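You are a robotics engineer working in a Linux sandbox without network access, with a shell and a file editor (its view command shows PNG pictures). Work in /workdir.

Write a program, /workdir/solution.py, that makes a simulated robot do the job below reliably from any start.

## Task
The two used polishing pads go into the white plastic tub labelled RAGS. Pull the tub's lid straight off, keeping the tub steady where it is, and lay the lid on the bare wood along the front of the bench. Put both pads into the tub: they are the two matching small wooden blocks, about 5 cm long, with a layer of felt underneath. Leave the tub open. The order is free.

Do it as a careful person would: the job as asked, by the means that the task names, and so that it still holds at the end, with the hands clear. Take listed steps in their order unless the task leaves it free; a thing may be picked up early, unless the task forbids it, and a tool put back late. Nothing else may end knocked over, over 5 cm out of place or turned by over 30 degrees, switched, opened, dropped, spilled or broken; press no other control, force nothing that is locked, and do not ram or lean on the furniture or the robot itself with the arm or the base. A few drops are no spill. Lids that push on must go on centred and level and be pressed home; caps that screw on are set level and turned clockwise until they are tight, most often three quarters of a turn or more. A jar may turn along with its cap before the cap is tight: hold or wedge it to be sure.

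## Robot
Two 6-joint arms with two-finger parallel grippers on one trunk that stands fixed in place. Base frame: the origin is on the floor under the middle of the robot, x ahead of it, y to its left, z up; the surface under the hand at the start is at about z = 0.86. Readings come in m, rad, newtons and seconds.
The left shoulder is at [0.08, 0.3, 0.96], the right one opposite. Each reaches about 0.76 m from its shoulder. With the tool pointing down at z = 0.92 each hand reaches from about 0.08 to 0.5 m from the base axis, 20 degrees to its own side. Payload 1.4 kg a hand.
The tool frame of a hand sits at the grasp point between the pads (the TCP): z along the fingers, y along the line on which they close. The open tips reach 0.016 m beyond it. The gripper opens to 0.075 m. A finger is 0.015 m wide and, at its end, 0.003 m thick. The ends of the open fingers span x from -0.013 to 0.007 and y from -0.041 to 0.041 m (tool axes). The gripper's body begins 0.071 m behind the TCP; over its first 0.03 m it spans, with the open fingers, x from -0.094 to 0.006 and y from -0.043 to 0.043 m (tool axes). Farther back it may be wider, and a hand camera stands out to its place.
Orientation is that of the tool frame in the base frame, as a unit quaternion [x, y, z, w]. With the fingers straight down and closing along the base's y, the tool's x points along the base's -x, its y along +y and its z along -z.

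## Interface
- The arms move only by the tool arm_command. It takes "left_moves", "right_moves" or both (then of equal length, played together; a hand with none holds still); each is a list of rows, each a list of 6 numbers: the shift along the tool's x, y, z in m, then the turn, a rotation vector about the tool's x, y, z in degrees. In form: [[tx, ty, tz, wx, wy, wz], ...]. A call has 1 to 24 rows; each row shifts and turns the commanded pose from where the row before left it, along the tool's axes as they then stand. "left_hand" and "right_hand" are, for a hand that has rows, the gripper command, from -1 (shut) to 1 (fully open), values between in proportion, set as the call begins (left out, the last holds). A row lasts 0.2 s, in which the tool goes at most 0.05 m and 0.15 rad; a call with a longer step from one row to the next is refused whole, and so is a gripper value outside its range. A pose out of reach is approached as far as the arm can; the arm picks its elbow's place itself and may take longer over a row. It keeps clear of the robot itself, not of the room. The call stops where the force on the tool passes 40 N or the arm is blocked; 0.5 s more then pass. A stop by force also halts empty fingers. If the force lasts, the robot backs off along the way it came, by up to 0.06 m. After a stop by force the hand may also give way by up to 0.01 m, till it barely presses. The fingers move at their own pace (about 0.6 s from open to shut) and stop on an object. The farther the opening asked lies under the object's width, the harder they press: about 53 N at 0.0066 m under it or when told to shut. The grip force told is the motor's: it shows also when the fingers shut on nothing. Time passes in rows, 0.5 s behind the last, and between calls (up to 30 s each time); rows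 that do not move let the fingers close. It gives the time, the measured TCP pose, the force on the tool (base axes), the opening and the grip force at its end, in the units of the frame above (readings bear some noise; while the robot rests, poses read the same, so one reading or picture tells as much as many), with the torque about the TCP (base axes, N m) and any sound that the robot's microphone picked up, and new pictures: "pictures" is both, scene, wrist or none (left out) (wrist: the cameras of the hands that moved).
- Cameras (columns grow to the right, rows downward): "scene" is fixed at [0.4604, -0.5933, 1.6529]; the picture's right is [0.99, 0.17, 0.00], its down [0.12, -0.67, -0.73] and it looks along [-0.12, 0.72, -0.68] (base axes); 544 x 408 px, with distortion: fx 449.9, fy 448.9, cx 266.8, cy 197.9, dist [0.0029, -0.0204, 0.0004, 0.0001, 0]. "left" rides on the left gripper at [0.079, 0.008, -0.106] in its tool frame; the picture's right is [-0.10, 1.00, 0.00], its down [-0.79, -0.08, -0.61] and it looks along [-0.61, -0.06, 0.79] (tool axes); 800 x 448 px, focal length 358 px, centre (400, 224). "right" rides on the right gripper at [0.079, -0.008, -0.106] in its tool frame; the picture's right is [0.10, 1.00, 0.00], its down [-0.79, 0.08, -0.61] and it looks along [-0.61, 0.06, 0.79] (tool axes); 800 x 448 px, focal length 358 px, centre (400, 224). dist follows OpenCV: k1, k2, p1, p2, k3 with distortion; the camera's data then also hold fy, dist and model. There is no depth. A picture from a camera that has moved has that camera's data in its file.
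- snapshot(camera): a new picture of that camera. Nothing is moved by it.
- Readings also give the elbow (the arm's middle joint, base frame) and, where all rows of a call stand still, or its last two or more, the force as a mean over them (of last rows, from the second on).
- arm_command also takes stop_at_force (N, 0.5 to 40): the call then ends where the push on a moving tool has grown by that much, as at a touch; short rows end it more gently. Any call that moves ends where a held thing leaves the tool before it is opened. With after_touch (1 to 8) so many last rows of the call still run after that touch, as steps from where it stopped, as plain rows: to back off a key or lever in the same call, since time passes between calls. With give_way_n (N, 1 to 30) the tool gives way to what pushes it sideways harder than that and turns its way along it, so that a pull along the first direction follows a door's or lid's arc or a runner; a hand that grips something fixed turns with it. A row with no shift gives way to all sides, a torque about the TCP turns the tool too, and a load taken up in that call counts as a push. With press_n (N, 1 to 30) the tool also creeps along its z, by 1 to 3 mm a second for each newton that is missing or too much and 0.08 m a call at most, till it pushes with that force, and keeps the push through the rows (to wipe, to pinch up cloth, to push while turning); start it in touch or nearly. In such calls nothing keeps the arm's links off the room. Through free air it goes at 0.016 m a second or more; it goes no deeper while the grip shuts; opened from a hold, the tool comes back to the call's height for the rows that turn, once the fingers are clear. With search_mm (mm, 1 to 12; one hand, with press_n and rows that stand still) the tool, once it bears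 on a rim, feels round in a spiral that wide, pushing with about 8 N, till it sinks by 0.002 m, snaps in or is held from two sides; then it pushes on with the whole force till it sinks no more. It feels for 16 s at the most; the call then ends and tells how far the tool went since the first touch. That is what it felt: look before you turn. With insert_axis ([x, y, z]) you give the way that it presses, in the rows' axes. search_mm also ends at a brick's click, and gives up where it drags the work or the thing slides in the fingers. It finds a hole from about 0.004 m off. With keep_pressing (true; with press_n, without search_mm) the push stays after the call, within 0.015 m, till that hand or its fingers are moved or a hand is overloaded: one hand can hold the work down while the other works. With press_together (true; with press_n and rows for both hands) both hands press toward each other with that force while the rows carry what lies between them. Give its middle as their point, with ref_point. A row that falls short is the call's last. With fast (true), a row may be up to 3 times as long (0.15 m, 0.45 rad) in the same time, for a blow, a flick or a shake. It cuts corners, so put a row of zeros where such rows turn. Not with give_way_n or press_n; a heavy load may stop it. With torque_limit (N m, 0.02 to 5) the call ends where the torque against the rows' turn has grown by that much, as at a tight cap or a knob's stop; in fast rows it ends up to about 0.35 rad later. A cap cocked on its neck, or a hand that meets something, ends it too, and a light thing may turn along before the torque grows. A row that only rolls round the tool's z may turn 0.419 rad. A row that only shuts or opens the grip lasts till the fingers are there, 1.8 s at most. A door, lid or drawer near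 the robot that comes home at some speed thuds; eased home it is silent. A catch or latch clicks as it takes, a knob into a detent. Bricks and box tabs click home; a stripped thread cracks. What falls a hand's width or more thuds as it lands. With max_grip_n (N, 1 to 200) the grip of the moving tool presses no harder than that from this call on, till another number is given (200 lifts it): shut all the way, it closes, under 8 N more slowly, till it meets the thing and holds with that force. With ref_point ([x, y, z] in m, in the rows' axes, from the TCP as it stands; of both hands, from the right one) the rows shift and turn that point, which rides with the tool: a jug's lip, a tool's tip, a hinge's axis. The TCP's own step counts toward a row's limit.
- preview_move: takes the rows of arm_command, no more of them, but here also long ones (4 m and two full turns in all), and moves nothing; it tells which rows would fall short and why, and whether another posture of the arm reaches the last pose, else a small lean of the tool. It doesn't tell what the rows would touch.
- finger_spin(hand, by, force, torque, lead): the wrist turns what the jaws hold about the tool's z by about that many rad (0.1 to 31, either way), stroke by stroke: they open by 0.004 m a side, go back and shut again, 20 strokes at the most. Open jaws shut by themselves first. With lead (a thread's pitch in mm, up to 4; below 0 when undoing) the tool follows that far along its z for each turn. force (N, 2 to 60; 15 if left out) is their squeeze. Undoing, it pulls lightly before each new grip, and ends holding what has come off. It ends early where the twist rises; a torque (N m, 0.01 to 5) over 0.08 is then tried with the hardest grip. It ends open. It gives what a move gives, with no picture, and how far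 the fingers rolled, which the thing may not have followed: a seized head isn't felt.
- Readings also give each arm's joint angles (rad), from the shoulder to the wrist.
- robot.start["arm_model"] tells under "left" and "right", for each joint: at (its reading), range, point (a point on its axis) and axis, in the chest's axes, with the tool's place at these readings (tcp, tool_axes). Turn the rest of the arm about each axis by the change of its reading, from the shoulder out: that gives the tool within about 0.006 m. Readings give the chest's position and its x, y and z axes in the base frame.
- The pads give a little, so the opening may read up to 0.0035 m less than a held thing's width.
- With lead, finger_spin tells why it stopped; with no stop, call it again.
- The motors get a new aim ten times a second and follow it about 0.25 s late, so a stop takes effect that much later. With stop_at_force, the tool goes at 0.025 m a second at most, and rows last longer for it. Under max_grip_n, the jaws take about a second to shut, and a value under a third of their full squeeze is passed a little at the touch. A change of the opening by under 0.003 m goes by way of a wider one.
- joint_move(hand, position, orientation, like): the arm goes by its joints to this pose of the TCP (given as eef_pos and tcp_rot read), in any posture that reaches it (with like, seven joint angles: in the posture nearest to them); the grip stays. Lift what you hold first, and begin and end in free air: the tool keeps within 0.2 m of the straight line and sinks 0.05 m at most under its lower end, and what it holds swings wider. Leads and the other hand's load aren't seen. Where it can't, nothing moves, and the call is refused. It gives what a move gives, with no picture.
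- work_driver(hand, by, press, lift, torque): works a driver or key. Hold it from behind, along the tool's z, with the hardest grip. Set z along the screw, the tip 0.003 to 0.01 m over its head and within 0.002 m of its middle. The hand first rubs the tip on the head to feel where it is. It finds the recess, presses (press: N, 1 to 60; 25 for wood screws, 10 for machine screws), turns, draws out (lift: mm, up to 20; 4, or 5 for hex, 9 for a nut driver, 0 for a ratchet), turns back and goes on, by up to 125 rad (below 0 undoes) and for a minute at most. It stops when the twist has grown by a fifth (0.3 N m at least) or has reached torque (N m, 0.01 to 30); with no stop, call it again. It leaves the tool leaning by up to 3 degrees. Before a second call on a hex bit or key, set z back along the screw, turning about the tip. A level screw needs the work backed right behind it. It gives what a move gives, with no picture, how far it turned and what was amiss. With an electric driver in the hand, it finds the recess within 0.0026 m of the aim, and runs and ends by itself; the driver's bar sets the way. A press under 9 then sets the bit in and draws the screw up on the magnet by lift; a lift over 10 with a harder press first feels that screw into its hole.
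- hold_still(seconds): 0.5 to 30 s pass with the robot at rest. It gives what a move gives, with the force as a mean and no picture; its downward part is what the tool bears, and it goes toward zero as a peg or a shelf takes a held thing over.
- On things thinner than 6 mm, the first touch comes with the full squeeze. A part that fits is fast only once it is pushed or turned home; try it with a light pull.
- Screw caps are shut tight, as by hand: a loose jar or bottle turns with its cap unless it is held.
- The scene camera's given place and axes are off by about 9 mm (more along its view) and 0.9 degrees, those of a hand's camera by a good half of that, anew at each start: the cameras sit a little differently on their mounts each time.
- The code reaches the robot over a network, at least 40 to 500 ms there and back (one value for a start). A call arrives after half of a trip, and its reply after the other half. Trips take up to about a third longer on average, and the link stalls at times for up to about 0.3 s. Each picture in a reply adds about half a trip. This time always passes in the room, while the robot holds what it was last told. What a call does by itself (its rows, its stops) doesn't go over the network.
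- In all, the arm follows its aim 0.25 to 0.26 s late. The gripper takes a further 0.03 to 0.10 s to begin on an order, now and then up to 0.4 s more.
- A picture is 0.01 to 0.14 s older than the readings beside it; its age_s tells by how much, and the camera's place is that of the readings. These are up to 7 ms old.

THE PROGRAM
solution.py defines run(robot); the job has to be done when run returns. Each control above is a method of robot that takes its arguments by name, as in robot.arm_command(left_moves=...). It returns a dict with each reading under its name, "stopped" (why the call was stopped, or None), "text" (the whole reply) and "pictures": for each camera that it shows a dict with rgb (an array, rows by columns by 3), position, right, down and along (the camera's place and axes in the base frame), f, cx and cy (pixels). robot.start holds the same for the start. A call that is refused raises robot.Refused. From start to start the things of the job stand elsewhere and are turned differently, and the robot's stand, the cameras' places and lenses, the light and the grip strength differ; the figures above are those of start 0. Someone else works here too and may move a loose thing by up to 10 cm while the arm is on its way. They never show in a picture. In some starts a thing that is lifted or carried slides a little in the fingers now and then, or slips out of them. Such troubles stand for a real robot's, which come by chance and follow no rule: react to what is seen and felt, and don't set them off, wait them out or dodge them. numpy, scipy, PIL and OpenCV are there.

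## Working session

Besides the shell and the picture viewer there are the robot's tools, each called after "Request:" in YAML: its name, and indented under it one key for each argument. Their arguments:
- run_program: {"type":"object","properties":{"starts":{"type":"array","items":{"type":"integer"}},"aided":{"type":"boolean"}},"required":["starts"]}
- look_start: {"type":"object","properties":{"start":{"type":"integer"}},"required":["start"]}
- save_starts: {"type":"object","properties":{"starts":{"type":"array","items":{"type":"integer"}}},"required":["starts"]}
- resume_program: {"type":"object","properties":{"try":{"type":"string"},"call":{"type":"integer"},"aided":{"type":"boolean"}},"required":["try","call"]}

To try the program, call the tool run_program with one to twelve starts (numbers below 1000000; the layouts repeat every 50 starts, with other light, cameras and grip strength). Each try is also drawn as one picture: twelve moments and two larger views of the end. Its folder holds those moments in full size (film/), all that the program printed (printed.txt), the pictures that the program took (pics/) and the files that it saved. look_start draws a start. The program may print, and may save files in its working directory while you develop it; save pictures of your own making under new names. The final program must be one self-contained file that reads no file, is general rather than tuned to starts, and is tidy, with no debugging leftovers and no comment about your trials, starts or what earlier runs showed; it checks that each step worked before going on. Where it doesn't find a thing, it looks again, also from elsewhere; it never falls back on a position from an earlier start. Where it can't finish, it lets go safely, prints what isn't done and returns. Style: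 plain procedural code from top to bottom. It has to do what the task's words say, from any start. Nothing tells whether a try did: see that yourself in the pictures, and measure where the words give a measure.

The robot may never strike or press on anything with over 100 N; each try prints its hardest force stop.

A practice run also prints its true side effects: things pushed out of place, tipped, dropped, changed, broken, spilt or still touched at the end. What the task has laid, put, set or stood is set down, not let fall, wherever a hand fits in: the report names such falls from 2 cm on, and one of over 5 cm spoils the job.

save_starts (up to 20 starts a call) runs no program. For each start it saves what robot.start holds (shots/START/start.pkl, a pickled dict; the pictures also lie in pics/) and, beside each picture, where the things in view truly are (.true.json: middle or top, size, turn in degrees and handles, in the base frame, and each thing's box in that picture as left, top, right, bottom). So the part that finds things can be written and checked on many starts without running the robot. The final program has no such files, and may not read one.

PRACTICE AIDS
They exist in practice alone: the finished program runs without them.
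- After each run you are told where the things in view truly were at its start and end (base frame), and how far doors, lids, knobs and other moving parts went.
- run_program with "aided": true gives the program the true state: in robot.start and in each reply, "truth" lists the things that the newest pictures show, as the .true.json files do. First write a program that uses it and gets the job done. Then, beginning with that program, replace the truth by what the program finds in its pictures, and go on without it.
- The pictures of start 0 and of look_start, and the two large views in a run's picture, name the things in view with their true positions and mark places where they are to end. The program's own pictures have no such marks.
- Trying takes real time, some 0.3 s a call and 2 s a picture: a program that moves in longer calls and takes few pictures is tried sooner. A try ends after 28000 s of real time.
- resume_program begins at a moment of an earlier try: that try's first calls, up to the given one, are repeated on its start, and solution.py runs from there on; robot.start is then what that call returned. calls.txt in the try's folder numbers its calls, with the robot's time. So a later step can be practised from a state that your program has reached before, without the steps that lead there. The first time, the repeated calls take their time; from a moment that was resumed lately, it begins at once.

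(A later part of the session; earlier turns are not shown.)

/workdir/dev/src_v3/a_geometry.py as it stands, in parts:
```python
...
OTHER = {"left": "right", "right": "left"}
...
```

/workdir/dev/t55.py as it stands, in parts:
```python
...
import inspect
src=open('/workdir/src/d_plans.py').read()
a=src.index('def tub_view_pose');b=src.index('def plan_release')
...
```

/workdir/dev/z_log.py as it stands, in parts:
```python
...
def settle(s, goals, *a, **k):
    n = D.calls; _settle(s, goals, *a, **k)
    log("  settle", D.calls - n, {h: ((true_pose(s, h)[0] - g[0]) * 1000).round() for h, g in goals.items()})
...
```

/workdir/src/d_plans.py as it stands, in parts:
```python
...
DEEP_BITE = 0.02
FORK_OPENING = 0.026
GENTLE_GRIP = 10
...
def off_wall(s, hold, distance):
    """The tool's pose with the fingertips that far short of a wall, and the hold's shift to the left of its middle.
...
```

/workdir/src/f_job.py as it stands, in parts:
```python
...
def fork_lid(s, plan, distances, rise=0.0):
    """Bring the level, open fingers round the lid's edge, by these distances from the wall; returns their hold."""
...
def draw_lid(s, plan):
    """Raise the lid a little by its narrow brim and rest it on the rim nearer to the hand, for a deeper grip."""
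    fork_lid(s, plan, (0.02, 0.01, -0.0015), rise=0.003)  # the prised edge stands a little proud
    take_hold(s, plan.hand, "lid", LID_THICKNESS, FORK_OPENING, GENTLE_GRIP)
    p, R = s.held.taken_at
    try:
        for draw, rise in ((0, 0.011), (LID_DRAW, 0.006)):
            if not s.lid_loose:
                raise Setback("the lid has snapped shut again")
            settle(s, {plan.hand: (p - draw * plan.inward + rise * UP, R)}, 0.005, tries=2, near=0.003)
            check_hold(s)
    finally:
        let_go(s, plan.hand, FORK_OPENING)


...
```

```bash
cd /workdir; python3 - <<'EOF'
p='/workdir/src/f_job.py'; t=open(p).read()
t=t.replace("""    fork_lid(s, plan, (0.02, 0.01, -0.0015), rise=0.003)  # the prised edge stands a little proud
""","""    other = OTHER[plan.hand]
    settle(s, {other: off_wall(s, plan.holds[other], 0.007)}, tries=2)  # a wedged tub would cling to the lower finger
    fork_lid(s, plan, (0.02, 0.01, -0.0025), rise=0.003)  # the prised edge stands a little proud
""")
open(p,'w').write(t)
p='/workdir/src/d_plans.py'; t=open(p).read()
t=t.replace("FORK_OPENING = 0.026","FORK_OPENING = 0.03")
open(p,'w').write(t)
EOF
cat > dev/z_nolift.py <<'EOF'
def lift_lid(s, plan): raise Done
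def push_lid_back(s, plan): raise Done
_draw = draw_lid
def draw_lid(s, plan):
    try: _draw(s, plan)
    finally: raise Done
EOF
dev/build.sh dev/z_log.py dev/z_fine.py dev/z_nolift.py
```

```text
1753 solution.py
```

Request:
run_program:
  starts: [215,222,217,226,21,1]
  aided: true

```text
start 215: the program ran to its end; ended at 94 s after 65 calls; force stops 0; side effects: none; picture: runs/102_start215/film.png
truly, at the start (base frame, m): white tub middle [0.452, -0.003, 0.935], turned -33.0 degrees; felt oil pad middle [0.422, -0.263, 0.874], turned 90.0 degrees; felt wax pad middle [0.414, -0.135, 0.874], turned 145.0 degrees; sanding block middle [0.665, 0.27, 0.878], turned -2.0 degrees; oil dish middle [0.645, 0.18, 0.874], turned -90.0 degrees; white tub lid middle [0.452, -0.003, 1.014], turned -33.0 degrees; practice fingerboard middle [0.695, 0.465, 0.875], turned -90.0 degrees; bone nut blank middle [0.685, 0.095, 0.866], turned -82.0 degrees; fret hammer middle [0.725, 0.375, 0.87], turned 0.0 degrees; D tuning key middle [0.749, 0.165, 0.905], turned to -0.0 degrees (shut 0.0, open 360.0); pickup screw middle [0.638, -0.115, 0.869], turned -77.0 degrees; steel screw dish middle [0.645, -0.115, 0.872], turned -90.0 degrees; pickup screw middle [0.649, -0.118, 0.869], turned -109.0 degrees; A tuning key middle [0.749, 0.13, 0.914], turned to -0.0 degrees (shut 0.0, open 360.0); low E tuning key middle [0.749, 0.095, 0.922], turned to -0.0 degrees (shut 0.0, open 360.0)
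truly, at the end (base frame, m): white tub middle [0.454, 0.002, 0.935], turned -29.0 degrees; felt oil pad middle [0.422, -0.263, 0.874], turned 90.0 degrees; felt wax pad middle [0.414, -0.135, 0.874], turned 145.0 degrees; white tub lid middle [0.442, -0.015, 1.014], turned -29.0 degrees; bone nut blank middle [0.685, 0.095, 0.866], turned -82.0 degrees; oil dish middle [0.645, 0.18, 0.874], turned -90.0 degrees; pickup screw middle [0.638, -0.115, 0.869], turned -77.0 degrees; steel screw dish middle [0.645, -0.115, 0.872], turned -90.0 degrees; pickup screw middle [0.649, -0.118, 0.869], turned -109.0 degrees; low E tuning key middle [0.749, 0.095, 0.922], turned to -0.0 degrees (shut 0.0, open 360.0); A tuning key middle [0.749, 0.13, 0.914], turned to -0.0 degrees (shut 0.0, open 360.0); D tuning key middle [0.749, 0.165, 0.905], turned to -0.0 degrees (shut 0.0, open 360.0); old toothbrush middle [0.715, -0.12, 0.871], turned -88.0 degrees; guitar bridge middle [0.645, -0.215, 0.869], turned -10.0 degrees; sanding block middle [0.665, 0.27, 0.878], turned -2.0 degrees; cork neck rest middle [0.799, -0.025, 0.905], turned -90.0 degrees
truly, parts that move: D tuning key turns from 0 (shut) to 360 (open) degrees: -0 at the start, -0 to -0 on the way, -0 at the end; A tuning key turns from 0 (shut) to 360 (open) degrees: -0 at the start, -0 to -0 on the way, -0 at the end; low E tuning key turns from 0 (shut) to 360 (open) degrees: -0 at the start, -0 to -0 on the way, -0 at the end; first new fret slides from 0 (shut) to 2 (open) mm: 0 at the start, 0 to 0 on the way, 0 at the end; second new fret slides from 0 (shut) to 2 (open) mm: 0 at the start, 0 to 0 on the way, 0 at the end; pickup selector switch turns from -22 (shut) to 22 (open) degrees: -0 at the start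, -0 to -0 on the way, -0 at the end

start 222: the program ran to its end; ended at 93 s after 65 calls; force stops 0; side effects: none; picture: runs/102_start222/film.png
truly, at the start (base frame, m): white tub middle [0.529, 0.268, 0.935], turned 162.0 degrees; felt oil pad middle [0.552, 0.041, 0.874], turned -160.0 degrees; felt wax pad middle [0.589, -0.046, 0.874], turned 55.0 degrees; white tub lid middle [0.529, 0.268, 1.014], turned 162.0 degrees; oil dish middle [0.695, 0.28, 0.874], turned -90.0 degrees; sanding block middle [0.715, 0.37, 0.878], turned -2.0 degrees; steel screw dish middle [0.695, -0.015, 0.872], turned -90.0 degrees; bone nut blank middle [0.735, 0.195, 0.866], turned -82.0 degrees
truly, at the end (base frame, m): white tub middle [0.531, 0.276, 0.935], turned 162.0 degrees; felt oil pad middle [0.552, 0.041, 0.874], turned -160.0 degrees; felt wax pad middle [0.589, -0.046, 0.874], turned 55.0 degrees; white tub lid middle [0.521, 0.257, 1.014], turned 162.0 degrees; oil dish middle [0.695, 0.28, 0.874], turned -90.0 degrees; sanding block middle [0.715, 0.37, 0.878], turned -2.0 degrees; bone nut blank middle [0.735, 0.195, 0.866], turned -82.0 degrees; D tuning key middle [0.799, 0.265, 0.905], turned to -0.0 degrees (shut 0.0, open 360.0); A tuning key middle [0.799, 0.23, 0.914], turned to -0.0 degrees (shut 0.0, open 360.0); second new fret middle [0.701, 0.565, 0.894], slid to 0.0 (shut 0.0, open 0.002); low E tuning key middle [0.799, 0.195, 0.922], turned to -0.0 degrees (shut 0.0, open 360.0); third new fret middle [0.733, 0.565, 0.894], slid to 0.0 (shut 0.0, open 0.002); fret hammer middle [0.775, 0.475, 0.87], turned 0.0 degrees; practice fingerboard middle [0.745, 0.565, 0.875], turned -90.0 degrees; steel screw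 dish middle [0.695, -0.015, 0.872], turned -90.0 degrees; old toothbrush middle [0.765, -0.02, 0.871], turned -88.0 degrees
truly, parts that move: low E tuning key turns from 0 (shut) to 360 (open) degrees: -0 at the start, -0 to -0 on the way, -0 at the end; A tuning key turns from 0 (shut) to 360 (open) degrees: -0 at the start, -0 to -0 on the way, -0 at the end; D tuning key turns from 0 (shut) to 360 (open) degrees: -0 at the start, -0 to -0 on the way, -0 at the end; second new fret slides from 0 (shut) to 2 (open) mm: 0 at the start, 0 to 0 on the way, 0 at the end; third new fret slides from 0 (shut) to 2 (open) mm: 0 at the start, 0 to 0 on the way, 0 at the end; G tuning key turns from 0 (shut) to 360 (open) degrees: 0 at the start, 0 to 0 on the way, 0 at the end

start 217: the program ran to its end; ended at 88 s after 65 calls; force stops 0; side effects: none; picture: runs/102_start217/film.png
truly, at the start (base frame, m): white tub middle [0.461, 0.195, 0.935], turned 167.0 degrees; felt oil pad middle [0.475, -0.159, 0.874], turned 134.0 degrees; felt wax pad middle [0.528, -0.037, 0.874], turned 98.0 degrees; white tub lid middle [0.461, 0.195, 1.014], turned 167.0 degrees; steel screw dish middle [0.645, -0.065, 0.872], turned -90.0 degrees; oil dish middle [0.645, 0.23, 0.874], turned -90.0 degrees; sanding block middle [0.665, 0.32, 0.878], turned -2.0 degrees; gold guitar middle [0.8, -0.251, 0.926], turned -90.0 degrees; practice fingerboard middle [0.695, 0.515, 0.875], turned -90.0 degrees
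truly, at the end (base frame, m): white tub middle [0.463, 0.205, 0.935], turned 168.0 degrees; felt oil pad middle [0.475, -0.159, 0.874], turned 134.0 degrees; felt wax pad middle [0.528, -0.037, 0.874], turned 98.0 degrees; white tub lid middle [0.458, 0.186, 1.014], turned 166.0 degrees; oil dish middle [0.645, 0.23, 0.874], turned -90.0 degrees; sanding block middle [0.665, 0.32, 0.878], turned -2.0 degrees; bone nut blank middle [0.685, 0.145, 0.866], turned -82.0 degrees; steel screw dish middle [0.645, -0.065, 0.872], turned -90.0 degrees; low E tuning key middle [0.749, 0.145, 0.922], turned to -0.0 degrees (shut 0.0, open 360.0); fret hammer middle [0.725, 0.425, 0.87], turned 0.0 degrees; cork neck rest middle [0.799, 0.025, 0.905], turned -90.0 degrees
truly, parts that move: low E tuning key turns from 0 (shut) to 360 (open) degrees: -0 at the start, -0 to -0 on the way, -0 at the end; A tuning key turns from 0 (shut) to 360 (open) degrees: -0 at the start, -0 to -0 on the way, -0 at the end; D tuning key turns from 0 (shut) to 360 (open) degrees: -0 at the start, -0 to -0 on the way, -0 at the end

start 226: the program ran to its end; ended at 97 s after 67 calls; force stops 0; side effects: none; picture: runs/102_start226/film.png
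truly, at the start (base frame, m): white tub middle [0.507, 0.127, 0.935], turned -62.0 degrees; felt oil pad middle [0.569, -0.152, 0.874], turned 164.0 degrees; felt wax pad middle [0.433, -0.142, 0.874], turned -105.0 degrees; white tub lid middle [0.507, 0.127, 1.014], turned -62.0 degrees; second new fret middle [0.701, 0.565, 0.894], slid to 0.0 (shut 0.0, open 0.002); practice fingerboard middle [0.745, 0.565, 0.875], turned -90.0 degrees; fret hammer middle [0.775, 0.475, 0.87], turned 0.0 degrees
truly, at the end (base frame, m): white tub middle [0.506, 0.129, 0.935], turned -64.0 degrees; felt oil pad middle [0.569, -0.152, 0.874], turned 164.0 degrees; white tub lid middle [0.515, 0.112, 1.014], turned -64.0 degrees; oil dish middle [0.695, 0.28, 0.874], turned -90.0 degrees; bone nut blank middle [0.735, 0.195, 0.866], turned -82.0 degrees; low E tuning key middle [0.799, 0.195, 0.922], turned to -0.0 degrees (shut 0.0, open 360.0); sanding block middle [0.715, 0.37, 0.878], turned -2.0 degrees; A tuning key middle [0.799, 0.23, 0.914], turned to -0.0 degrees (shut 0.0, open 360.0)
truly, parts that move: second new fret slides from 0 (shut) to 2 (open) mm: 0 at the start, 0 to 0 on the way, 0 at the end; pickup selector switch turns from -22 (shut) to 22 (open) degrees: -0 at the start, -0 to -0 on the way, -0 at the end; low E tuning key turns from 0 (shut) to 360 (open) degrees: -0 at the start, -0 to -0 on the way, -0 at the end; A tuning key turns from 0 (shut) to 360 (open) degrees: -0 at the start, -0 to -0 on the way, -0 at the end; D tuning key turns from 0 (shut) to 360 (open) degrees: -0 at the start, -0 to -0 on the way, -0 at the end

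start 21: the program ran to its end; ended at 78 s after 51 calls; force stops 0; side effects: none; picture: runs/102_start21/film.png
truly, at the start (base frame, m): white tub middle [0.487, -0.035, 0.935], turned -140.0 degrees; felt oil pad middle [0.472, -0.2, 0.874], turned -175.0 degrees; felt wax pad middle [0.537, -0.166, 0.874], turned 92.0 degrees; guitar bridge middle [0.645, -0.265, 0.869], turned -10.0 degrees; steel screw dish middle [0.645, -0.165, 0.872], turned -90.0 degrees; white tub lid middle [0.487, -0.035, 1.014], turned -140.0 degrees
truly, at the end (base frame, m): white tub middle [0.489, -0.037, 0.935], turned -143.0 degrees; felt wax pad middle [0.537, -0.166, 0.874], turned 92.0 degrees; white tub lid middle [0.474, -0.022, 1.014], turned -141.0 degrees; pickup screw middle [0.638, -0.165, 0.869], turned -77.0 degrees; steel screw dish middle [0.645, -0.165, 0.872], turned -90.0 degrees; pickup screw middle [0.649, -0.168, 0.869], turned -109.0 degrees; old toothbrush middle [0.715, -0.17, 0.871], turned -88.0 degrees; bone nut blank middle [0.685, 0.045, 0.866], turned -82.0 degrees; guitar bridge middle [0.645, -0.265, 0.869], turned -10.0 degrees; low E tuning key middle [0.749, 0.045, 0.922], turned to -0.0 degrees (shut 0.0, open 360.0); oil dish middle [0.645, 0.13, 0.874], turned -90.0 degrees; cork neck rest middle [0.799, -0.075, 0.905], turned -90.0 degrees; A tuning key middle [0.749, 0.08, 0.914], turned to -0.0 degrees (shut 0.0, open 360.0); D tuning key middle [0.749, 0.115, 0.905], turned to -0.0 degrees (shut 0.0, open 360.0); green buffing compound bar middle [0.703, -0.318, 0.871], turned -84.0 degrees; stain cup middle [0.945, 0.015, 0.884], turned -90.0 degrees
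truly, parts that move: first new fret slides from 0 (shut) to 2 (open) mm: 0 at the start, 0 to 0 on the way, 0 at the end; second new fret slides from 0 (shut) to 2 (open) mm: 0 at the start, 0 to 0 on the way, 0 at the end; pickup selector switch turns from -22 (shut) to 22 (open) degrees: -0 at the start, -0 to -0 on the way, -0 at the end; low E tuning key turns from 0 (shut) to 360 (open) degrees: -0 at the start, -0 to -0 on the way, -0 at the end; A tuning key turns from 0 (shut) to 360 (open) degrees: -0 at the start, -0 to -0 on the way, -0 at the end; D tuning key turns from 0 (shut) to 360 (open) degrees: -0 at the start, -0 to -0 on the way, -0 at the end

start 1: the program ran to its end; ended at 111 s after 68 calls; force stops 0; side effects: none; picture: runs/102_start1/film.png
truly, at the start (base frame, m): white tub middle [0.504, 0.07, 0.935], turned -154.0 degrees; felt oil pad middle [0.55, -0.181, 0.874], turned -114.0 degrees; felt wax pad middle [0.471, -0.132, 0.874], turned 111.0 degrees; white tub lid middle [0.504, 0.07, 1.014], turned -154.0 degrees; oil dish middle [0.695, 0.23, 0.874], turned -90.0 degrees; sanding block middle [0.715, 0.32, 0.878], turned -2.0 degrees; guitar bridge middle [0.695, -0.165, 0.869], turned -10.0 degrees; pickup selector switch middle [0.75, -0.334, 0.967], turned to -0.0 degrees (shut -22.0, open 22.0); green buffing compound bar middle [0.753, -0.218, 0.871], turned -84.0 degrees; bone nut blank middle [0.735, 0.145, 0.866], turned -82.0 degrees; steel screw dish middle [0.695, -0.065, 0.872], turned -90.0 degrees; practice fingerboard middle [0.745, 0.515, 0.875], turned -90.0 degrees; D tuning key middle [0.799, 0.215, 0.905], turned to -0.0 degrees (shut 0.0, open 360.0); A tuning key middle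 [0.799, 0.18, 0.914], turned to -0.0 degrees (shut 0.0, open 360.0); low E tuning key middle [0.799, 0.145, 0.922], turned to -0.0 degrees (shut 0.0, open 360.0); old toothbrush middle [0.765, -0.07, 0.871], turned -88.0 degrees
truly, at the end (base frame, m): white tub middle [0.509, 0.063, 0.935], turned -152.0 degrees; bench front strip top [0.505, -0.6, 0.86], turned -90.0 degrees; felt oil pad middle [0.55, -0.181, 0.874], turned -114.0 degrees; felt wax pad middle [0.471, -0.132, 0.874], turned 111.0 degrees; white tub lid middle [0.5, 0.083, 1.014], turned -151.0 degrees; steel screw dish middle [0.695, -0.065, 0.872], turned -90.0 degrees; bone nut blank middle [0.735, 0.145, 0.866], turned -82.0 degrees; old toothbrush middle [0.765, -0.07, 0.871], turned -88.0 degrees; oil dish middle [0.695, 0.23, 0.874], turned -90.0 degrees; low E tuning key middle [0.799, 0.145, 0.922], turned to -0.0 degrees (shut 0.0, open 360.0); A tuning key middle [0.799, 0.18, 0.914], turned to -0.0 degrees (shut 0.0, open 360.0); cork neck rest middle [0.849, 0.025, 0.905], turned -90.0 degrees; sanding block middle [0.715, 0.32, 0.878], turned -2.0 degrees; D tuning key middle [0.799, 0.215, 0.905], turned to -0.0 degrees (shut 0.0, open 360.0); green buffing compound bar middle [0.753, -0.218, 0.871], turned -84.0 degrees; pickup selector switch middle [0.75, -0.334, 0.967], turned to -0.0 degrees (shut -22.0, open 22.0)
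truly, parts that move: pickup selector switch turns from -22 (shut) to 22 (open) degrees: -0 at the start, -0 to -0 on the way, -0 at the end; D tuning key turns from 0 (shut) to 360 (open) degrees: -0 at the start, -0 to -0 on the way, -0 at the end; A tuning key turns from 0 (shut) to 360 (open) degrees: -0 at the start, -0 to -0 on the way, -0 at the end; low E tuning key turns from 0 (shut) to 360 (open) degrees: -0 at the start, -0 to -0 on the way, -0 at the end; first new fret slides from 0 (shut) to 2 (open) mm: 0 at the start, 0 to 0 on the way, 0 at the end; second new fret slides from 0 (shut) to 2 (open) mm: 0 at the start, 0 to 0 on the way, 0 at the end; third new fret slides from 0 (shut) to 2 (open) mm: 0 at the start, 0 to 0 on the way, 0 at the end
```

```bash
cd /workdir; cp dev/final_v3.py solution.py; for d in runs/102_*; do echo "== $d"; tail -n +3 $d/fine.txt; done
```

```text
== runs/102_start1
loos grip4     in +0 l +0 y +0 t0 z1 tub+0t0 | tip in-2.6 z-10.4 w4.7 f0
draw settle    in +0 l +0 y +0 t0 z1 tub+0t0 | tip in-20.6 z-17.4 w4.7 f0
draw settle    in +0 l +0 y +0 t0 z1 tub+0t0 | tip in-11.6 z+6.6 w29.7 f0
draw settle    in +0 l +0 y +0 t0 z1 tub+3t0 | tip in+1.4 z+5.1 w29.7 f0
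draw grip0     in +0 l +1 y +1 t0 z1 tub+4t0 | tip in+1.4 z+6.0 w6.0 f13
draw settle    in +0 l +0 y +0 t0 z12 tub+4t0 | tip in+1.4 z+16.9 w6.0 f14
draw settle    in-22 l +0 y +1 t0 z6 tub+4t0 | tip in-20.9 z+11.2 w6.0 f13
draw grip30    in-22 l +0 y +1 t0 z0 tub+4t0 | tip in-21.1 z+11.7 w30.0 f0
== runs/102_start21
loos grip4     in +0 l +0 y +1 t0 z1 tub+0t0 | tip in-1.7 z-8.9 w4.2 f0
draw settle    in +0 l +0 y +1 t0 z1 tub+0t0 | tip in-18.4 z-19.0 w4.2 f0
draw settle    in +0 l +0 y +1 t0 z1 tub+0t0 | tip in-10.3 z+7.3 w30.4 f0
draw settle    in +0 l +0 y +1 t0 z1 tub+1t0 | tip in+1.8 z+6.5 w30.4 f0
draw grip0     in +0 l +0 y +2 t1 z2 tub+3t0 | tip in+2.4 z+5.4 w6.1 f13
draw settle    in -1 l -1 y +2 t1 z15 tub+3t0 | tip in+2.0 z+19.3 w6.1 f13
draw settle    in-20 l -1 y +2 t1 z6 tub+3t0 | tip in-18.7 z+9.4 w6.1 f13
draw grip30    in-21 l -2 y +2 t0 z0 tub+3t0 | tip in-19.4 z+9.5 w30.0 f0
== runs/102_start215
loos grip4     in -1 l -1 y +0 t0 z1 tub+1t0 | tip in-2.0 z-9.4 w3.1 f0
draw settle    in +0 l +0 y +0 t0 z1 tub+0t0 | tip in-19.2 z-17.2 w3.1 f0
draw settle    in +0 l +0 y +0 t0 z1 tub+0t0 | tip in-9.4 z+7.5 w30.0 f0
draw settle    in -1 l +1 y -1 t0 z1 tub+3t0 | tip in+1.6 z+6.3 w30.0 f0
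draw grip0     in +0 l +0 y +0 t1 z2 tub+4t0 | tip in+2.8 z+4.7 w6.2 f12
draw settle    in +1 l -0 y +0 t2 z14 tub+4t0 | tip in+3.6 z+16.5 w6.2 f12
draw settle    in-19 l +1 y +0 t1 z9 tub+4t0 | tip in-18.6 z+12.3 w6.2 f12
draw grip30    in-21 l +1 y +0 t0 z0 tub+4t0 | tip in-19.5 z+12.2 w30.2 f0
== runs/102_start217
loos grip4     in +0 l +0 y -1 t0 z1 tub+0t0 | tip in-1.4 z-5.9 w4.5 f0
draw settle    in +0 l +0 y -1 t0 z1 tub+0t0 | tip in-18.0 z-21.4 w4.5 f0
draw settle    in +0 l +0 y -1 t0 z1 tub+0t0 | tip in-10.0 z+9.0 w30.5 f0
draw settle    in +0 l +0 y -2 t0 z1 tub+4t0 | tip in+3.6 z+5.8 w30.5 f0
draw grip0     in +0 l +0 y -2 t1 z1 tub+5t0 | tip in+4.2 z+4.3 w6.3 f13
draw settle    in -0 l +1 y -2 t1 z14 tub+5t0 | tip in+3.8 z+17.8 w6.3 f13
draw settle    in-20 l +1 y -2 t0 z6 tub+5t0 | tip in-16.9 z+9.4 w6.3 f13
draw grip30    in-20 l +1 y -2 t0 z0 tub+5t0 | tip in-17.2 z+9.2 w30.2 f0
== runs/102_start222
loos grip4     in +0 l +0 y +0 t0 z1 tub+0t0 | tip in-0.8 z-10.0 w4.2 f0
draw settle    in +0 l +0 y +0 t0 z1 tub-1t0 | tip in-18.7 z-24.1 w4.2 f0
draw settle    in +0 l +0 y +0 t0 z1 tub-1t0 | tip in-11.2 z+1.4 w30.4 f0
draw settle    in -0 l +1 y +0 t0 z1 tub+2t0 | tip in+2.1 z+5.7 w30.4 f0
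draw grip0     in +1 l +0 y +0 t1 z2 tub+2t0 | tip in+2.4 z+5.6 w6.3 f13
draw settle    in +1 l +3 y +0 t1 z13 tub+2t0 | tip in+2.7 z+18.4 w6.3 f14
draw settle    in-20 l +3 y +0 t1 z8 tub+2t0 | tip in-20.0 z+12.9 w6.3 f14
draw grip30    in-21 l +4 y +0 t0 z0 tub+2t0 | tip in-20.9 z+13.2 w30.1 f0
== runs/102_start226
loos grip4     in -0 l +1 y +0 t0 z1 tub-1t0 | tip in-4.8 z-11.5 w4.1 f0
draw settle    in -0 l +1 y +0 t0 z1 tub-1t0 | tip in-22.3 z-10.8 w4.1 f0
draw settle    in -0 l +1 y +0 t0 z1 tub-1t0 | tip in-11.9 z+7.3 w30.0 f0
draw settle    in -1 l +2 y +0 t0 z1 tub+3t0 | tip in-0.1 z+7.3 w30.0 f0
draw grip0     in +1 l -0 y +0 t2 z3 tub+5t0 | tip in+2.5 z+7.1 w6.2 f13
draw settle    in +1 l -0 y +0 t2 z18 tub+5t0 | tip in+2.7 z+21.7 w6.2 f14
draw settle    in-19 l +0 y +0 t1 z9 tub+5t0 | tip in-20.4 z+12.8 w6.2 f13
draw grip30    in-19 l +0 y +0 t0 z0 tub+5t0 | tip in-20.3 z+12.9 w30.2 f0
```

```bash
cd /workdir; ls runs/092_start215/film runs/092_start215/pics | tr '\n' ' '; python3 - <<'EOF'
from PIL import Image
import glob
fs=sorted(glob.glob('/workdir/runs/092_start215/film/*.png'))[3:11]
ims=[Image.open(f) for f in fs]; print(ims[0].size)
W,H=ims[0].size
out=Image.new('RGB',(4*380,2*330))
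for i,im in enumerate(ims):
    out.paste(im.crop((int(W*.38),int(H*.38),int(W*.38)+int(W*.42),int(H*.38)+int(W*.42*330/380))).resize((380,330),Image.LANCZOS),((i%4)*380,(i//4)*330))
out.save('/workdir/m.png')
EOF
cat src/e_looks.py
```

```text
runs/092_start215/film: 00_0s.png 01_34s.png 02_57s.png 03_91s.png 04_129s.png 05_166s.png 06_230s.png 07_288s.png 08_392s.png 09_528s.png 10_586s.png 11_677s.png  runs/092_start215/pics: 000_left.json 000_left.png 000_right.json 000_right.png 000_scene.json 000_scene.png 001_scene.json 001_scene.png 006_scene.json 006_scene.png 008_right.json 008_right.png 013_left.json 013_left.png 014_right.json 014_right.png 019_left.json 019_left.png 020_right.json 020_right.png 123_scene.json 123_scene.png 125_right.json 125_right.png 128_right.json 128_right.png 131_left.json 131_left.png 134_left.json 134_left.png 139_left.json 139_left.png 140_right.json 140_right.png 143_left.json 143_left.png 144_right.json 144_right.png 219_scene.json 219_scene.png 221_right.json 221_right.png 223_right.json 223_right.png 227_left.json 227_left.png 229_left.json 229_left.png 234_left.json 234_left.png 235_right.json 235_right.png 238_left.json 238_left.png 239_right.json 239_right.png 311_scene.json 311_scene.png 313_right.json 313_right.png 315_right.json 315_right.png 318_left.json 318_left.png 320_left.json 320_left.png 325_left.json 325_left.png 326_right.json 326_right.png 329_left.json 329_left.png 330_right.json 330_right.png (640, 400)


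# ---------------------------------------------------------------- looking


def find_mount(s, hand):
    """The pose of a hand's camera in tool axes, from where it sees its own fingers."""
    view = make_view(s.robot.start["pictures"][hand])
    p, R = tool_pose(s, hand)
    camera = (view.camera[0] - p) @ R, R.T @ view.camera[1]
    points, directions = finger_edges(opening_of(s, hand))
    pixels, normals = edge_pixels(view, points, directions, camera)
    strength = cv2.GaussianBlur(edge_profiles(view, pixels, normals, 50)[1], (9, 1), 2)
    shifts = np.column_stack(combinations(*[np.linspace(-0.015, 0.015, 41)] * 3))
    offsets = shifts @ edge_jacobian(view, points, normals, camera)[:, 3:].T
    columns = np.clip(np.round(2 * (offsets + 50)), 0, strength.shape[1] - 1).astype(int)
    step = np.r_[0, 0, 0, shifts[strength[np.arange(len(points)), columns].mean(1).argmax()]]
    step = fit_camera(view, lambda eye: (points, directions), camera, step, (4, 3, 2, 2), (0.028, 0.02))[1]
    return nudged(camera, step)


def hand_camera(s, hand, p, R):
    return p + R @ s.mount[hand][0], R @ s.mount[hand][1]


def take_view(s, camera, target=None):
    """A new view from a camera, with the parts of the robot marked that may cover the target."""
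    view = make_view(listen(s, s.robot.snapshot(camera=camera))["pictures"][camera])
    if camera in SIDE:
        view.camera = hand_camera(s, camera, *tool_pose(s, camera))
    else:
        view.camera = view.camera[0] + s.scene_shift, view.camera[1]
    hide_robot(s, view, camera, 2 if target is None else (target - view.camera[0]) @ view.camera[1][:, 2])
    if camera in SIDE:
        view.camera = hand_camera(s, camera, *true_pose(s, camera))
    return view


def sight(s, hand, view, edges, guesses, reach=0.02, shifts=0, again=False):
    """The likeliest fit of an outline in a hand's view: its score and the tool's pose in the thing's axes.

    One view may suit several fits. Looking again from close by, a fit counts with its like in the view before.
    """
    eye, axes = s.mount[hand]
    maps = edge_maps(view, 3)
    fits = []
    for guess in guesses:
        camera = camera_at(view, guess)
        rough = rough_fits(view, maps, edges, camera, reach, 3, [-0.08, -0.03, 0.03, 0.08], shifts)
        for _, step in sorted(rough, key=lambda fit: -fit[0])[:max(4, 12 // len(guesses))]:
            score, step = fit_camera(view, edges, camera, step, (7, 5, 4, 3, 2, 2), (0.07, 0.025))
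            fits.append((score, nudged(camera, step)))
    merits = np.array([score for score, _ in fits])
    offsets = np.array([t for _, (t, _) in fits]) - camera_at(view, np.mean(guesses, 0))[0]
    if again:
        earlier_merits, earlier_offsets = s.rival_fits[hand]
        merits += (earlier_merits - 6 * length(offsets[:, None] - earlier_offsets)).max(1)
    else:
        merits -= length(offsets)
    s.rival_fits[hand] = merits, offsets - offsets[merits.argmax()]
    score, (t, R) = fits[merits.argmax()]
    return score, (t - R @ axes.T @ eye, R @ axes.T)


def seen_place(s, hand, relative):
    """The (x, y, yaw) of a thing, from the tool's pose in its axes and the arm's readings."""
    p, R = tool_pose(s, hand)
    M = R @ relative[1].T
    yaw = np.arctan2(M[1, 0] - M[0, 1], M[0, 0] + M[1, 1])
    return np.r_[(p - spin(2, yaw) @ relative[0])[:2], yaw]


def note_error(s, hand, thing, relative):
    """Remember how far a hand truly is from its readings, given its pose in a thing's axes."""
    p, R = tool_pose(s, hand)
    s.error[hand] = on_bench(thing) + spin(2, thing[2]) @ relative[0] - p, spin(2, thing[2]) @ relative[1] @ R.T


def nearby(thing, span):
    offsets = np.linspace(-span, span, 2 * round(span / 0.018) + 1)
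    return thing + np.column_stack(combinations(offsets, offsets, 0))


def sight_tub(s, hands, edges, span, least=TUB_SCORE, again=False):
    """Find the tub with the hands' cameras within span of where it is expected; returns how far off it was."""
    relatives = {}
    for hand in hands:
        view = take_view(s, hand, on_bench(s.tub, TUB_HEIGHT))
        score, relatives[hand] = sight(s, hand, view, edges, nearby(s.tub, span), 0.028, again=again)
        if score < least:
            raise Setback(f"the {hand} camera does not show the tub where it was expected")
    offsets = np.array([seen_place(s, hand, relatives[hand]) for hand in hands]) - s.tub
    offsets[:, 2] = wrap(offsets[:, 2])
    if length(np.ptp(offsets[:, :2], axis=0)) > 0.05 or np.abs(offsets[:, 2]).max() > 0.25:
        raise Setback("the cameras disagree on where the tub stands")
    offset = offsets.mean(0) * [1, 1, 0] * (not again)
    s.tub = s.tub + offset
    for hand in hands:
        note_error(s, hand, s.tub, relatives[hand])
    return offset


def tub_came_along(s, hand):
    """Whether the camera of the hand that has lifted the lid shows the tub still right under it."""
    view = take_view(s, hand, on_bench(s.tub, TUB_HEIGHT))
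    score, (p, _) = sight(s, hand, view, open_tub_edges, nearby(s.tub, 0.018), 0.028)
    return score > TUB_SCORE and p[2] < TUB_HEIGHT + 0.012


def sight_pad(s, hand, pad, span):
    """Find a pad with a hand's camera within span of where it is expected; returns its (x, y, yaw)."""
    view = take_view(s, hand, on_bench(pad))
    guesses = [pad]
    if span:
        around = np.arange(-span, span, 0.003)
        guesses = find_pads(s, view, bench_grid(pad[0] + around, pad[1] + around), PAD_SCORE)[:1]
    if guesses:
        score, relative = sight(s, hand, view, pad_edges, guesses, 0.012, np.linspace(-0.03, 0.03, 7))
        if score > PAD_SCORE:
            pad = seen_place(s, hand, relative)
            note_error(s, hand, pad, relative)
            return pad
    raise Setback(f"the {hand} camera does not show the pad where it was expected")


def strip_grid(s, step):
    return bench_grid(s.strip + np.arange(-0.14, 0.17, step), np.arange(-0.7, 0.6, step))


def find_tub(s, view):
    """Note where a view shows the bare wood and the tub; tells whether it shows both."""
    s.strip = s.strip or find_strip(view)
    if s.strip is None:
        return False
    outlines = [shut_tub_edges] * (not s.lid_off) + [open_tub_edges] * s.lid_loose
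    fits = [(*fit, edges) for edges in outlines for fit in search(view, edges, strip_grid(s, 0.01), TUB_HEIGHT, 8)]
    fits = [fit for fit in fits if fit[0] > TUB_SCORE]
    if fits:
        _, tub, s.tub_edges = max(fits, key=lambda fit: fit[0])
        if s.tub is not None:
            tub[2] = s.tub[2] + wrap(tub[2] - s.tub[2], np.pi)
        s.tub = tub
        hide_tub(view, tub)
        s.views = [view]
    return bool(fits)


def find_lid(s, view):
    """Note where a view shows the lid lying on the bench, if it does."""
    if s.lid_loose and s.lid is None:
        places = strip_grid(s, 0.01)
        fits = search(view, lid_edges, places[lidlike(view, wood_colour(s, view), places)], LID_THICKNESS)
        if fits and fits[0][0] > LID_SCORE:
            s.lid, s.lid_off = fits[0][1], True


def shift_scene(s, offset):
    """Correct the scene camera, and the places that rest on it, by an offset that a hand's camera has measured."""
    s.scene_shift = s.scene_shift + offset
    for view in s.views:
        view.camera = view.camera[0] + offset, view.camera[1]
    s.strip += offset[0]
    s.pads = [pad + offset for pad in s.pads]


def overlook(s, hand, aside):
    """A view of the bare wood from a hand's camera, set right by the tub where that shows in it."""
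    forget_error(s, hand)
    p = np.array([max((s.strip or 0) - 0.22, 0.24), aside, 1.08])
    travel(s, hand, p, attitude(0.5 * np.arctan2(aside - 0.3 * SIDE[hand], 0.3), 1.05), rest=2,
           openings={hand: BRACE_OPENING})
    view = take_view(s, hand)
    if s.tub is not None:
        score, relative = sight(s, hand, view, s.tub_edges, nearby(s.tub, 0.04), 0.06)
        if score > TUB_SCORE:
            if not s.scene_shift.any():  # from afar, neither camera deserves more trust than the other
                shift_scene(s, (seen_place(s, hand, relative) - s.tub) * [0.5, 0.5, 0])
                s.tub = s.tub + s.scene_shift
            note_error(s, hand, s.tub, relative)
            view.camera = hand_camera(s, hand, *true_pose(s, hand))
            hide_tub(view, s.tub)
    return view


def overlooks(s):
    """Views of the bare wood from one place after the other, for as long as more are asked for."""
    for hand, asides in (("right", (-0.18, -0.34)), ("left", (0.12, 0.36))):
        if not len(s.load[hand]):
            for aside in asides:
                yield overlook(s, hand, aside)
            park(s, hand)


def look_for_tub(s):
    """Draw the empty hands back and find the tub, with the hands' cameras if the scene camera doesn't show it."""
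    for hand in SIDE:
        back_off(s, hand)
    for hand in SIDE:
        if not len(s.load[hand]):
            park(s, hand)
    scene = take_view(s, "scene")
    if find_tub(s, scene):
        return
    if s.lid_loose and not s.lid_off:  # a lid that lies askew spoils the outline; the hands look before they touch
        hide_tub(scene, s.tub)
        s.views = [scene]
    elif not any(find_tub(s, view) for view in overlooks(s)):
        raise Setback("the tub is not to be seen")


def look_over_bench(s):
    """Note where the pads and the loose lid lie on the bench, from more places till all have been seen."""
    first, pads = s.views[0], []
    find_lid(s, first)
    for view in chain(overlooks(s), [first]):
        places = strip_grid(s, 0.005)
        if view is not first:
            s.views.append(view)
            find_lid(s, view)
            places = places[length(places - view.camera[0]) < 0.6]
        for pad in find_pads(s, view, places, PAD_SCORE + 0.05):
            if all(length((pad - other)[:2]) > 0.04 for other in pads):
                pads.append(pad)
        s.pads = sorted(pads, key=lambda pad: missed_at(s, pad))
        if sum(missed_at(s, pad) < 2 for pad in pads) + s.stowed >= 2 and (s.lid is not None or not s.lid_loose):
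            break


def missed_at(s, thing):
    """How often a thing has been sought in vain at this place."""
    return sum(length((thing - miss)[:2]) < 0.035 for miss in s.misses)
```

View /workdir/m.png

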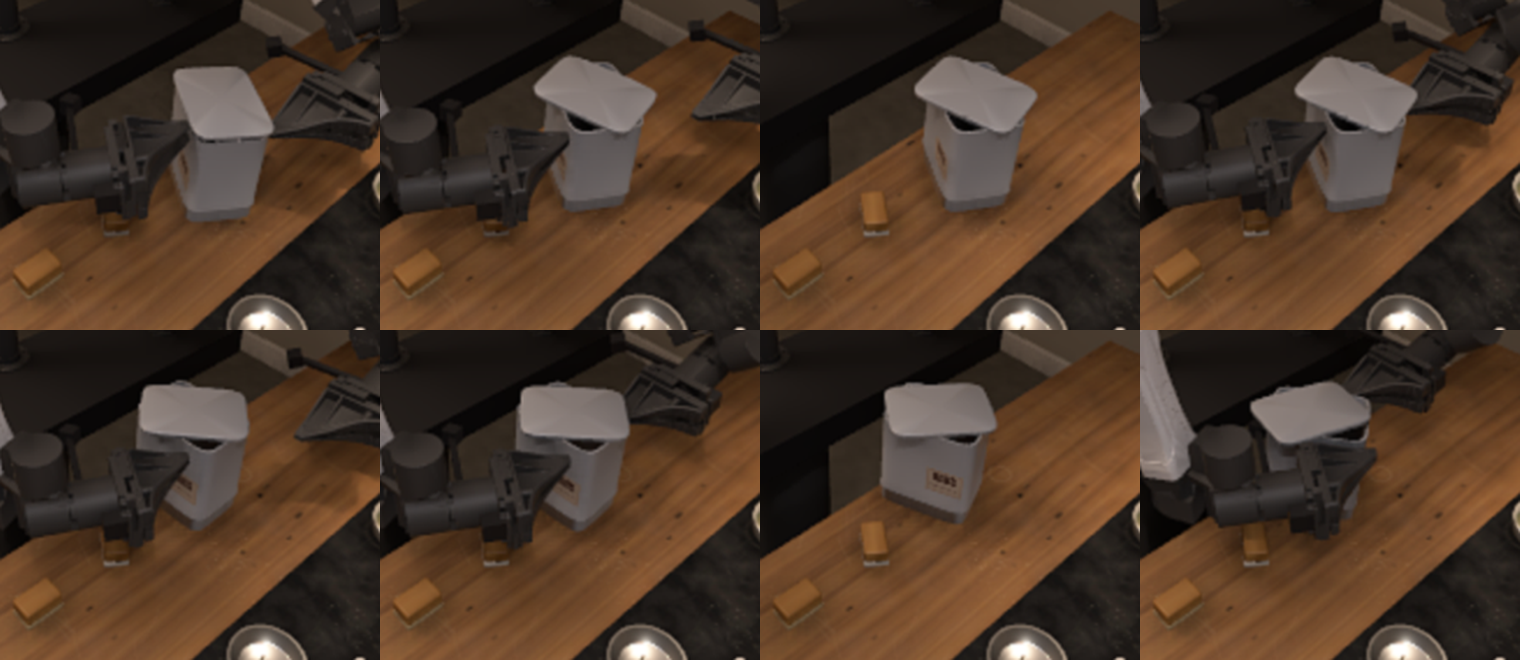

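```bash
cd /workdir; sed -n 1,400p src/c_vision.py | grep -v '^\s*$' | awk '/^def /{p=($2 ~ /^(rounded_loop|tub_body|shut_tub_edges|open_tub_edges|lid_edges|search|tub_edges|wall_edges|joined|make_view|bench_grid|lidlike|hide_tub|outline|camera_at)/)} p' ; grep -n "^def " src/c_vision.py; sed -n 150,260p src/d_plans.py
```

```text
def make_view(picture):
    """A picture with its camera model, its colour gradients and the maps that tell wood from plastic."""
    rgb = cv2.GaussianBlur(picture["rgb"].astype(np.float32), (0, 0), 0.9)
    red, green, blue = np.moveaxis(np.log(rgb + 5), -1, 0)
    yellow = green - blue
    tone = np.dstack([np.log(rgb + 25), 1.2 * yellow * rgb[..., 1] / (rgb[..., 1] + 12)])
    return SimpleNamespace(
        camera=camera_pose(picture), lens=picture.get("dist", (0, 0)),
        focal=np.array([picture["f"], picture.get("fy", picture["f"])]),
        centre=np.array([picture["cx"], picture["cy"]]),
        gx=cv2.Sobel(tone, cv2.CV_32F, 1, 0) / 8, gy=cv2.Sobel(tone, cv2.CV_32F, 0, 1) / 8,
        colour=np.dstack([yellow, red - blue, green]), hidden=np.zeros(yellow.shape, np.uint8))
def hide_tub(view, tub):
    """Mark the pixels that are covered by the tub."""
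    loops = [rounded_loop(LID_HALF + 0.004, 0.022, height)[0] for height in (0, TUB_HEIGHT + LID_THICKNESS)]
    pixels = np.clip(project(view, place(on_bench(tub), spin(2, tub[2]), np.vstack(loops))), -4000, 4000)
    cv2.fillConvexPoly(view.hidden, cv2.convexHull(pixels.astype(np.int32)), 1)
# ---------------------------------------------------------------- outlines of the things
def rounded_loop(half, corner, height, counts=(14, 9, 5)):
    """Points and outward normals round a level rounded rectangle."""
    points, normals = [], []
    for side in range(4):
        a, b = np.subtract(half, corner)[:: 1 - 2 * (side % 2)]
        arc = heading((np.arange(counts[2]) + 0.5) / counts[2] * np.pi / 2)
        along = 1 - (2 * np.arange(counts[side % 2]) + 1) / counts[side % 2]
        out = np.vstack([arc, np.tile([0, 1, 0], (len(along), 1))])
        core = np.vstack([np.tile([a, b, height], (len(arc), 1)), np.outer(along, [a, 0, 0]) + [0, b, height]])
        points.append((core + corner * out) @ spin(2, side * np.pi / 2).T)
        normals.append(out @ spin(2, side * np.pi / 2).T)
    return np.vstack(points), np.vstack(normals)
def tub_edges(eye, top):
    foot = [((0.0646, 0.0462), 0.0178, 0.0232, False), ((0.0622, 0.0452), 0.018, 0, False)]
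    return prism_edges(eye, top + foot, ((0.0628, 0.0452), 0.012), np.linspace(0.03, 0.142, 20))
def shut_tub_edges(eye):
    return tub_edges(eye, [(LID_HALF, 0.022, TUB_HEIGHT + LID_THICKNESS, True), (LID_HALF, 0.022, TUB_HEIGHT, False)])
def open_tub_edges(eye):
    return tub_edges(eye, [(TUB_HALF, 0.018, TUB_HEIGHT, True), (TUB_HALF - 0.003, 0.015, TUB_HEIGHT, True)])
def lid_edges(eye):
    return prism_edges(eye, [(LID_HALF, 0.022, LID_THICKNESS, True)], (LID_HALF, 0.022), [0.003])
def camera_at(view, thing):
    """The view's camera in the axes of a thing that stands at (x, y, yaw)."""
    R = spin(2, thing[2])
    return (view.camera[0] - on_bench(thing)) @ R, R.T @ view.camera[1]
def outline_scores(view, maps, edges, places, yaw):
    """How well the edge maps bear out an outline at each of these places, which lie near each other."""
    points, directions = edges(camera_at(view, [*places.mean(0)[:2], yaw])[0])
    few = slice(None, None, len(points) // 30)
    points = places[:, None] + points[few] @ spin(2, yaw).T
    return edge_votes(maps, *edge_pixels(view, points, directions[few] @ spin(2, yaw).T, view.camera))
def search(view, edges, places, height, count=6):
    """Look for a thing of that height all over these places on the bench: (score, (x, y, yaw)), best first."""
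    maps = edge_maps(view, 4)
    distinct = maps - 0.6 * maps.mean(0)
    places = places[in_sight(view, project(view, places + height / 2 * UP))]
    places = places[np.argsort(places[:, 1])]
    if len(places) < 8:
        return []
    yaws = np.radians(np.arange(0, 180, 12))
    scores = np.vstack([np.column_stack([outline_scores(view, distinct, edges, part, yaw) for yaw in yaws])
                        for part in np.array_split(places, 8)])
    found = []
    for _ in range(count):
        i, j = np.unravel_index(scores.argmax(), scores.shape)
        if scores[i, j] < 0:
            break
        thing = np.r_[places[i, :2], yaws[j]]
        scores[length(places - places[i]) < 0.025] = -1
        fits = []
        for twist in (-0.15, 0, 0.15):
            camera = camera_at(view, thing + [0, 0, twist])
            step = max(rough_fits(view, maps, edges, camera, 0.012, 2, 0, [-0.02, 0, 0.02]), key=lambda fit: fit[0])[1]
            score, step = fit_camera(view, edges, camera, step, (4, 3, 2, 2), (0.06, 0.04))
            fits.append((score, standing_place(view, nudged(camera, step), height / 2)))
        found.append(max(fits, key=lambda fit: fit[0]))
    return sorted(found, key=lambda fit: -fit[0])
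def bench_grid(xs, ys):
    return np.column_stack(combinations(xs, ys, BENCH))
def lidlike(view, wood, places):
    """Which places show white plastic, there and all round."""
    points = places[:, None] + 0.025 * heading(np.arange(6) * np.pi / 3)
    colours = sample(view.colour, project(view, points))
    return ((colours[..., WARM] < 0.5 * wood[WARM]) & (colours[..., BRIGHT] > wood[BRIGHT] - 0.1)).mean(1) > 0.8
8:def camera_pose(picture):
13:def project(view, points, camera=None):
22:def sample(image, pixels):
29:def in_sight(view, pixels):
36:def make_view(picture):
50:def hide_robot(s, view, own_hand, depth):
68:def hide_tub(view, tub):
78:def rounded_loop(half, corner, height, counts=(14, 9, 5)):
92:def prism_edges(eye, loops, body, heights, counts=(14, 9, 5)):
110:def tub_edges(eye, top):
115:def shut_tub_edges(eye):
119:def open_tub_edges(eye):
123:def lid_edges(eye):
127:def pad_edges(eye):
133:def finger_edges(opening):
149:def nudged(camera, step):
154:def edge_pixels(view, points, directions, camera):
161:def edge_strength(gx, gy, nx, ny):
167:def edge_profiles(view, pixels, normals, reach):
174:def nearest_edges(view, pixels, normals, reach):
184:def edge_jacobian(view, points, normals, camera):
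191:def fit_camera(view, edges, camera, step, reaches, doubt):
211:def edge_maps(view, grain):
221:def edge_votes(maps, pixels, normals):
228:def rough_fits(view, maps, edges, camera, reach, grain, rolls, shifts):
248:def camera_at(view, thing):
254:def standing_place(view, camera, height):
262:def outline_scores(view, maps, edges, places, yaw):
270:def search(view, edges, places, height, count=6):
298:def bench_grid(xs, ys):
302:def find_strip(view):
322:def wood_colour(s, view):
329:def lidlike(view, wood, places):
336:def padlike(view, wood, places):
346:def find_pads(s, view, places, least):
    cost = 6 * missed.mean(1) + 4 * strain(s, hand, p, R, 0.2) + 5 * back + (swing + aside) ** 2
    cost += 4 * shortfall(tub_gap(s, centres, radii).min(-1), 0.06)
    cost += 15 * np.maximum(s.strip - 0.07 - p[:, 0], 0)
    return p[cost.argmin()], R[cost.argmin()]


def plan_release(s, hand, load, width):
    """The best way to hold a pad inside the tub, as deep as the hand fits with room to spare."""
    bearing = np.arctan2(s.tub[1] - 0.3 * SIDE[hand], s.tub[0] - 0.06)
    azimuth, pitch, roll, depth, short = combinations(
        bearing + np.linspace(-0.8, 0.8, 9), np.radians(np.arange(12, 70, 8)), np.linspace(-1.5, 1.5, 7),
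        [-0.008, 0.002, 0.015, 0.03, 0.045], [0, 0.012])
    R = attitude(azimuth, pitch, roll)
    p = on_bench(s.tub, TUB_HEIGHT - depth) - R @ load[:, :3].mean(0) - short[:, None] * heading(azimuth)
    above = p + (depth + 0.055)[:, None] * UP
    cost = 0.3 * roll ** 2 - 12 * depth + 0.3 * (pitch - 0.9) ** 2
    cost += 3 * strain(s, hand, p, R, 0.25) + 3 * strain(s, hand, above, R, 0.25)
    centres, radii = arm_spheres(hand, arm_angles(hand, p, R), width + 0.008, load)
    cost += 8 * shortfall(tub_gap(s, centres, radii, hollow=True).min(-1), 0.018)
    cost += 3 * shortfall(room_gap(s, centres, radii).min(-1), 0.025)
    i = cost.argmin()
    return SimpleNamespace(cost=cost[i], p=p[i], R=R[i], above=above[i], azimuth=azimuth[i])


def lid_spheres(lid, p, R):
    """Spheres, in tool axes, that cover a lid at (x, y, yaw) on the tub when the tool holds it at this pose."""
    grid = np.column_stack(combinations(*np.outer(LID_HALF - 0.008, [-1, -0.5, 0, 0.5, 1]), 0))
    points = place(on_bench(lid, TUB_HEIGHT + LID_THICKNESS / 2), spin(2, lid[2]), grid)
    return np.column_stack([(points - p) @ R, np.full(len(points), 0.008)])


def lay_poses(spots, level, half, shift):
    """Tool poses for laying the lid at spots (x, y, azimuth): its far edge down, its near edge down, the finger out.

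    level is the tool's attitude when the lid is level and points along x; half is its half length that way.
    """
    ahead, left = heading(spots[..., 2]), heading(spots[..., 2] + np.pi / 2)
    far_edge = np.concatenate([spots[..., :2], 0 * spots[..., 2:] + BENCH], -1) + half * ahead + shift * left
    span = 2 * half - DEEP_BITE
    poses = []
    for pitch, back, height in ((0.5, span * np.cos(0.5), span * np.sin(0.5) + 0.006),
                                (0.5, 2 * half - 0.018, 0.014), (0.7, 2 * half + 0.008, 0.013)):
        R = spin(2, spots[..., 2]) @ spin(1, pitch) @ level
        poses.append((far_edge - back * ahead + height * UP - R @ TIP, R))
    return poses


def not_bare(s, points):
    """From 0 to 1: how unlike bare wood the latest views show these points of the bench."""
    doubt = np.full(points.shape[:-1], 0.03)
    for view in s.views:
        pixels = project(view, points)
        strange = sample(view.colour, pixels)[..., WARM] < 0.6 * wood_colour(s, view)[WARM]
        doubt = np.where(in_sight(view, pixels), strange, doubt)
    return doubt


def plan_lay(s, hand, level, face, shift):
    """The nearest free place on the bare wood at which the hand can lay the lid: (x, y, azimuth)."""
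    half = np.roll(LID_HALF, face)
    spots = np.column_stack(combinations(s.strip + np.array([-0.015, 0, 0.015]), np.arange(-0.6, 0.56, 0.02),
                                         np.linspace(-1.6, 1.6, 17)))
    outline = rounded_loop(half, 0.022, 0, (3, 3, 1))[0]
    footprint = place(np.column_stack([spots[:, :2], np.full(len(spots), BENCH)]), spin(2, spots[:, 2]), outline)
    cost = 3 * np.abs(spots[:, 1] - s.tub[1]) + 15 * np.abs(footprint[..., 0] - s.strip).max(1)
    cost += 10 * shortfall(pads_gap(s.pads, footprint, 0).min(1), 0.07)
    cost += 10 * shortfall(tub_gap(s, footprint, 0).min(1), 0.07)
    cost += 10 * not_bare(s, footprint + 0.3 * (footprint - footprint.mean(1, keepdims=True))).mean(1)
    for p, R in lay_poses(spots, level, half[0], shift):
        q = arm_angles(hand, p, R)
        centres, radii = arm_spheres(hand, q, FORK_OPENING)
        cost += 4 * shortfall(slack(q), 0.25) + 5 * shortfall(tub_gap(s, centres, radii).min(-1), 0.06)
        cost += 5 * shortfall(pads_gap(s.pads, centres, radii).min(-1), 0.04)
        cost += 3 * shortfall(room_gap(s, centres, radii)[:, FINGER_POINTS:].min(-1), 0.015)
    return spots[cost.argmin()]
```

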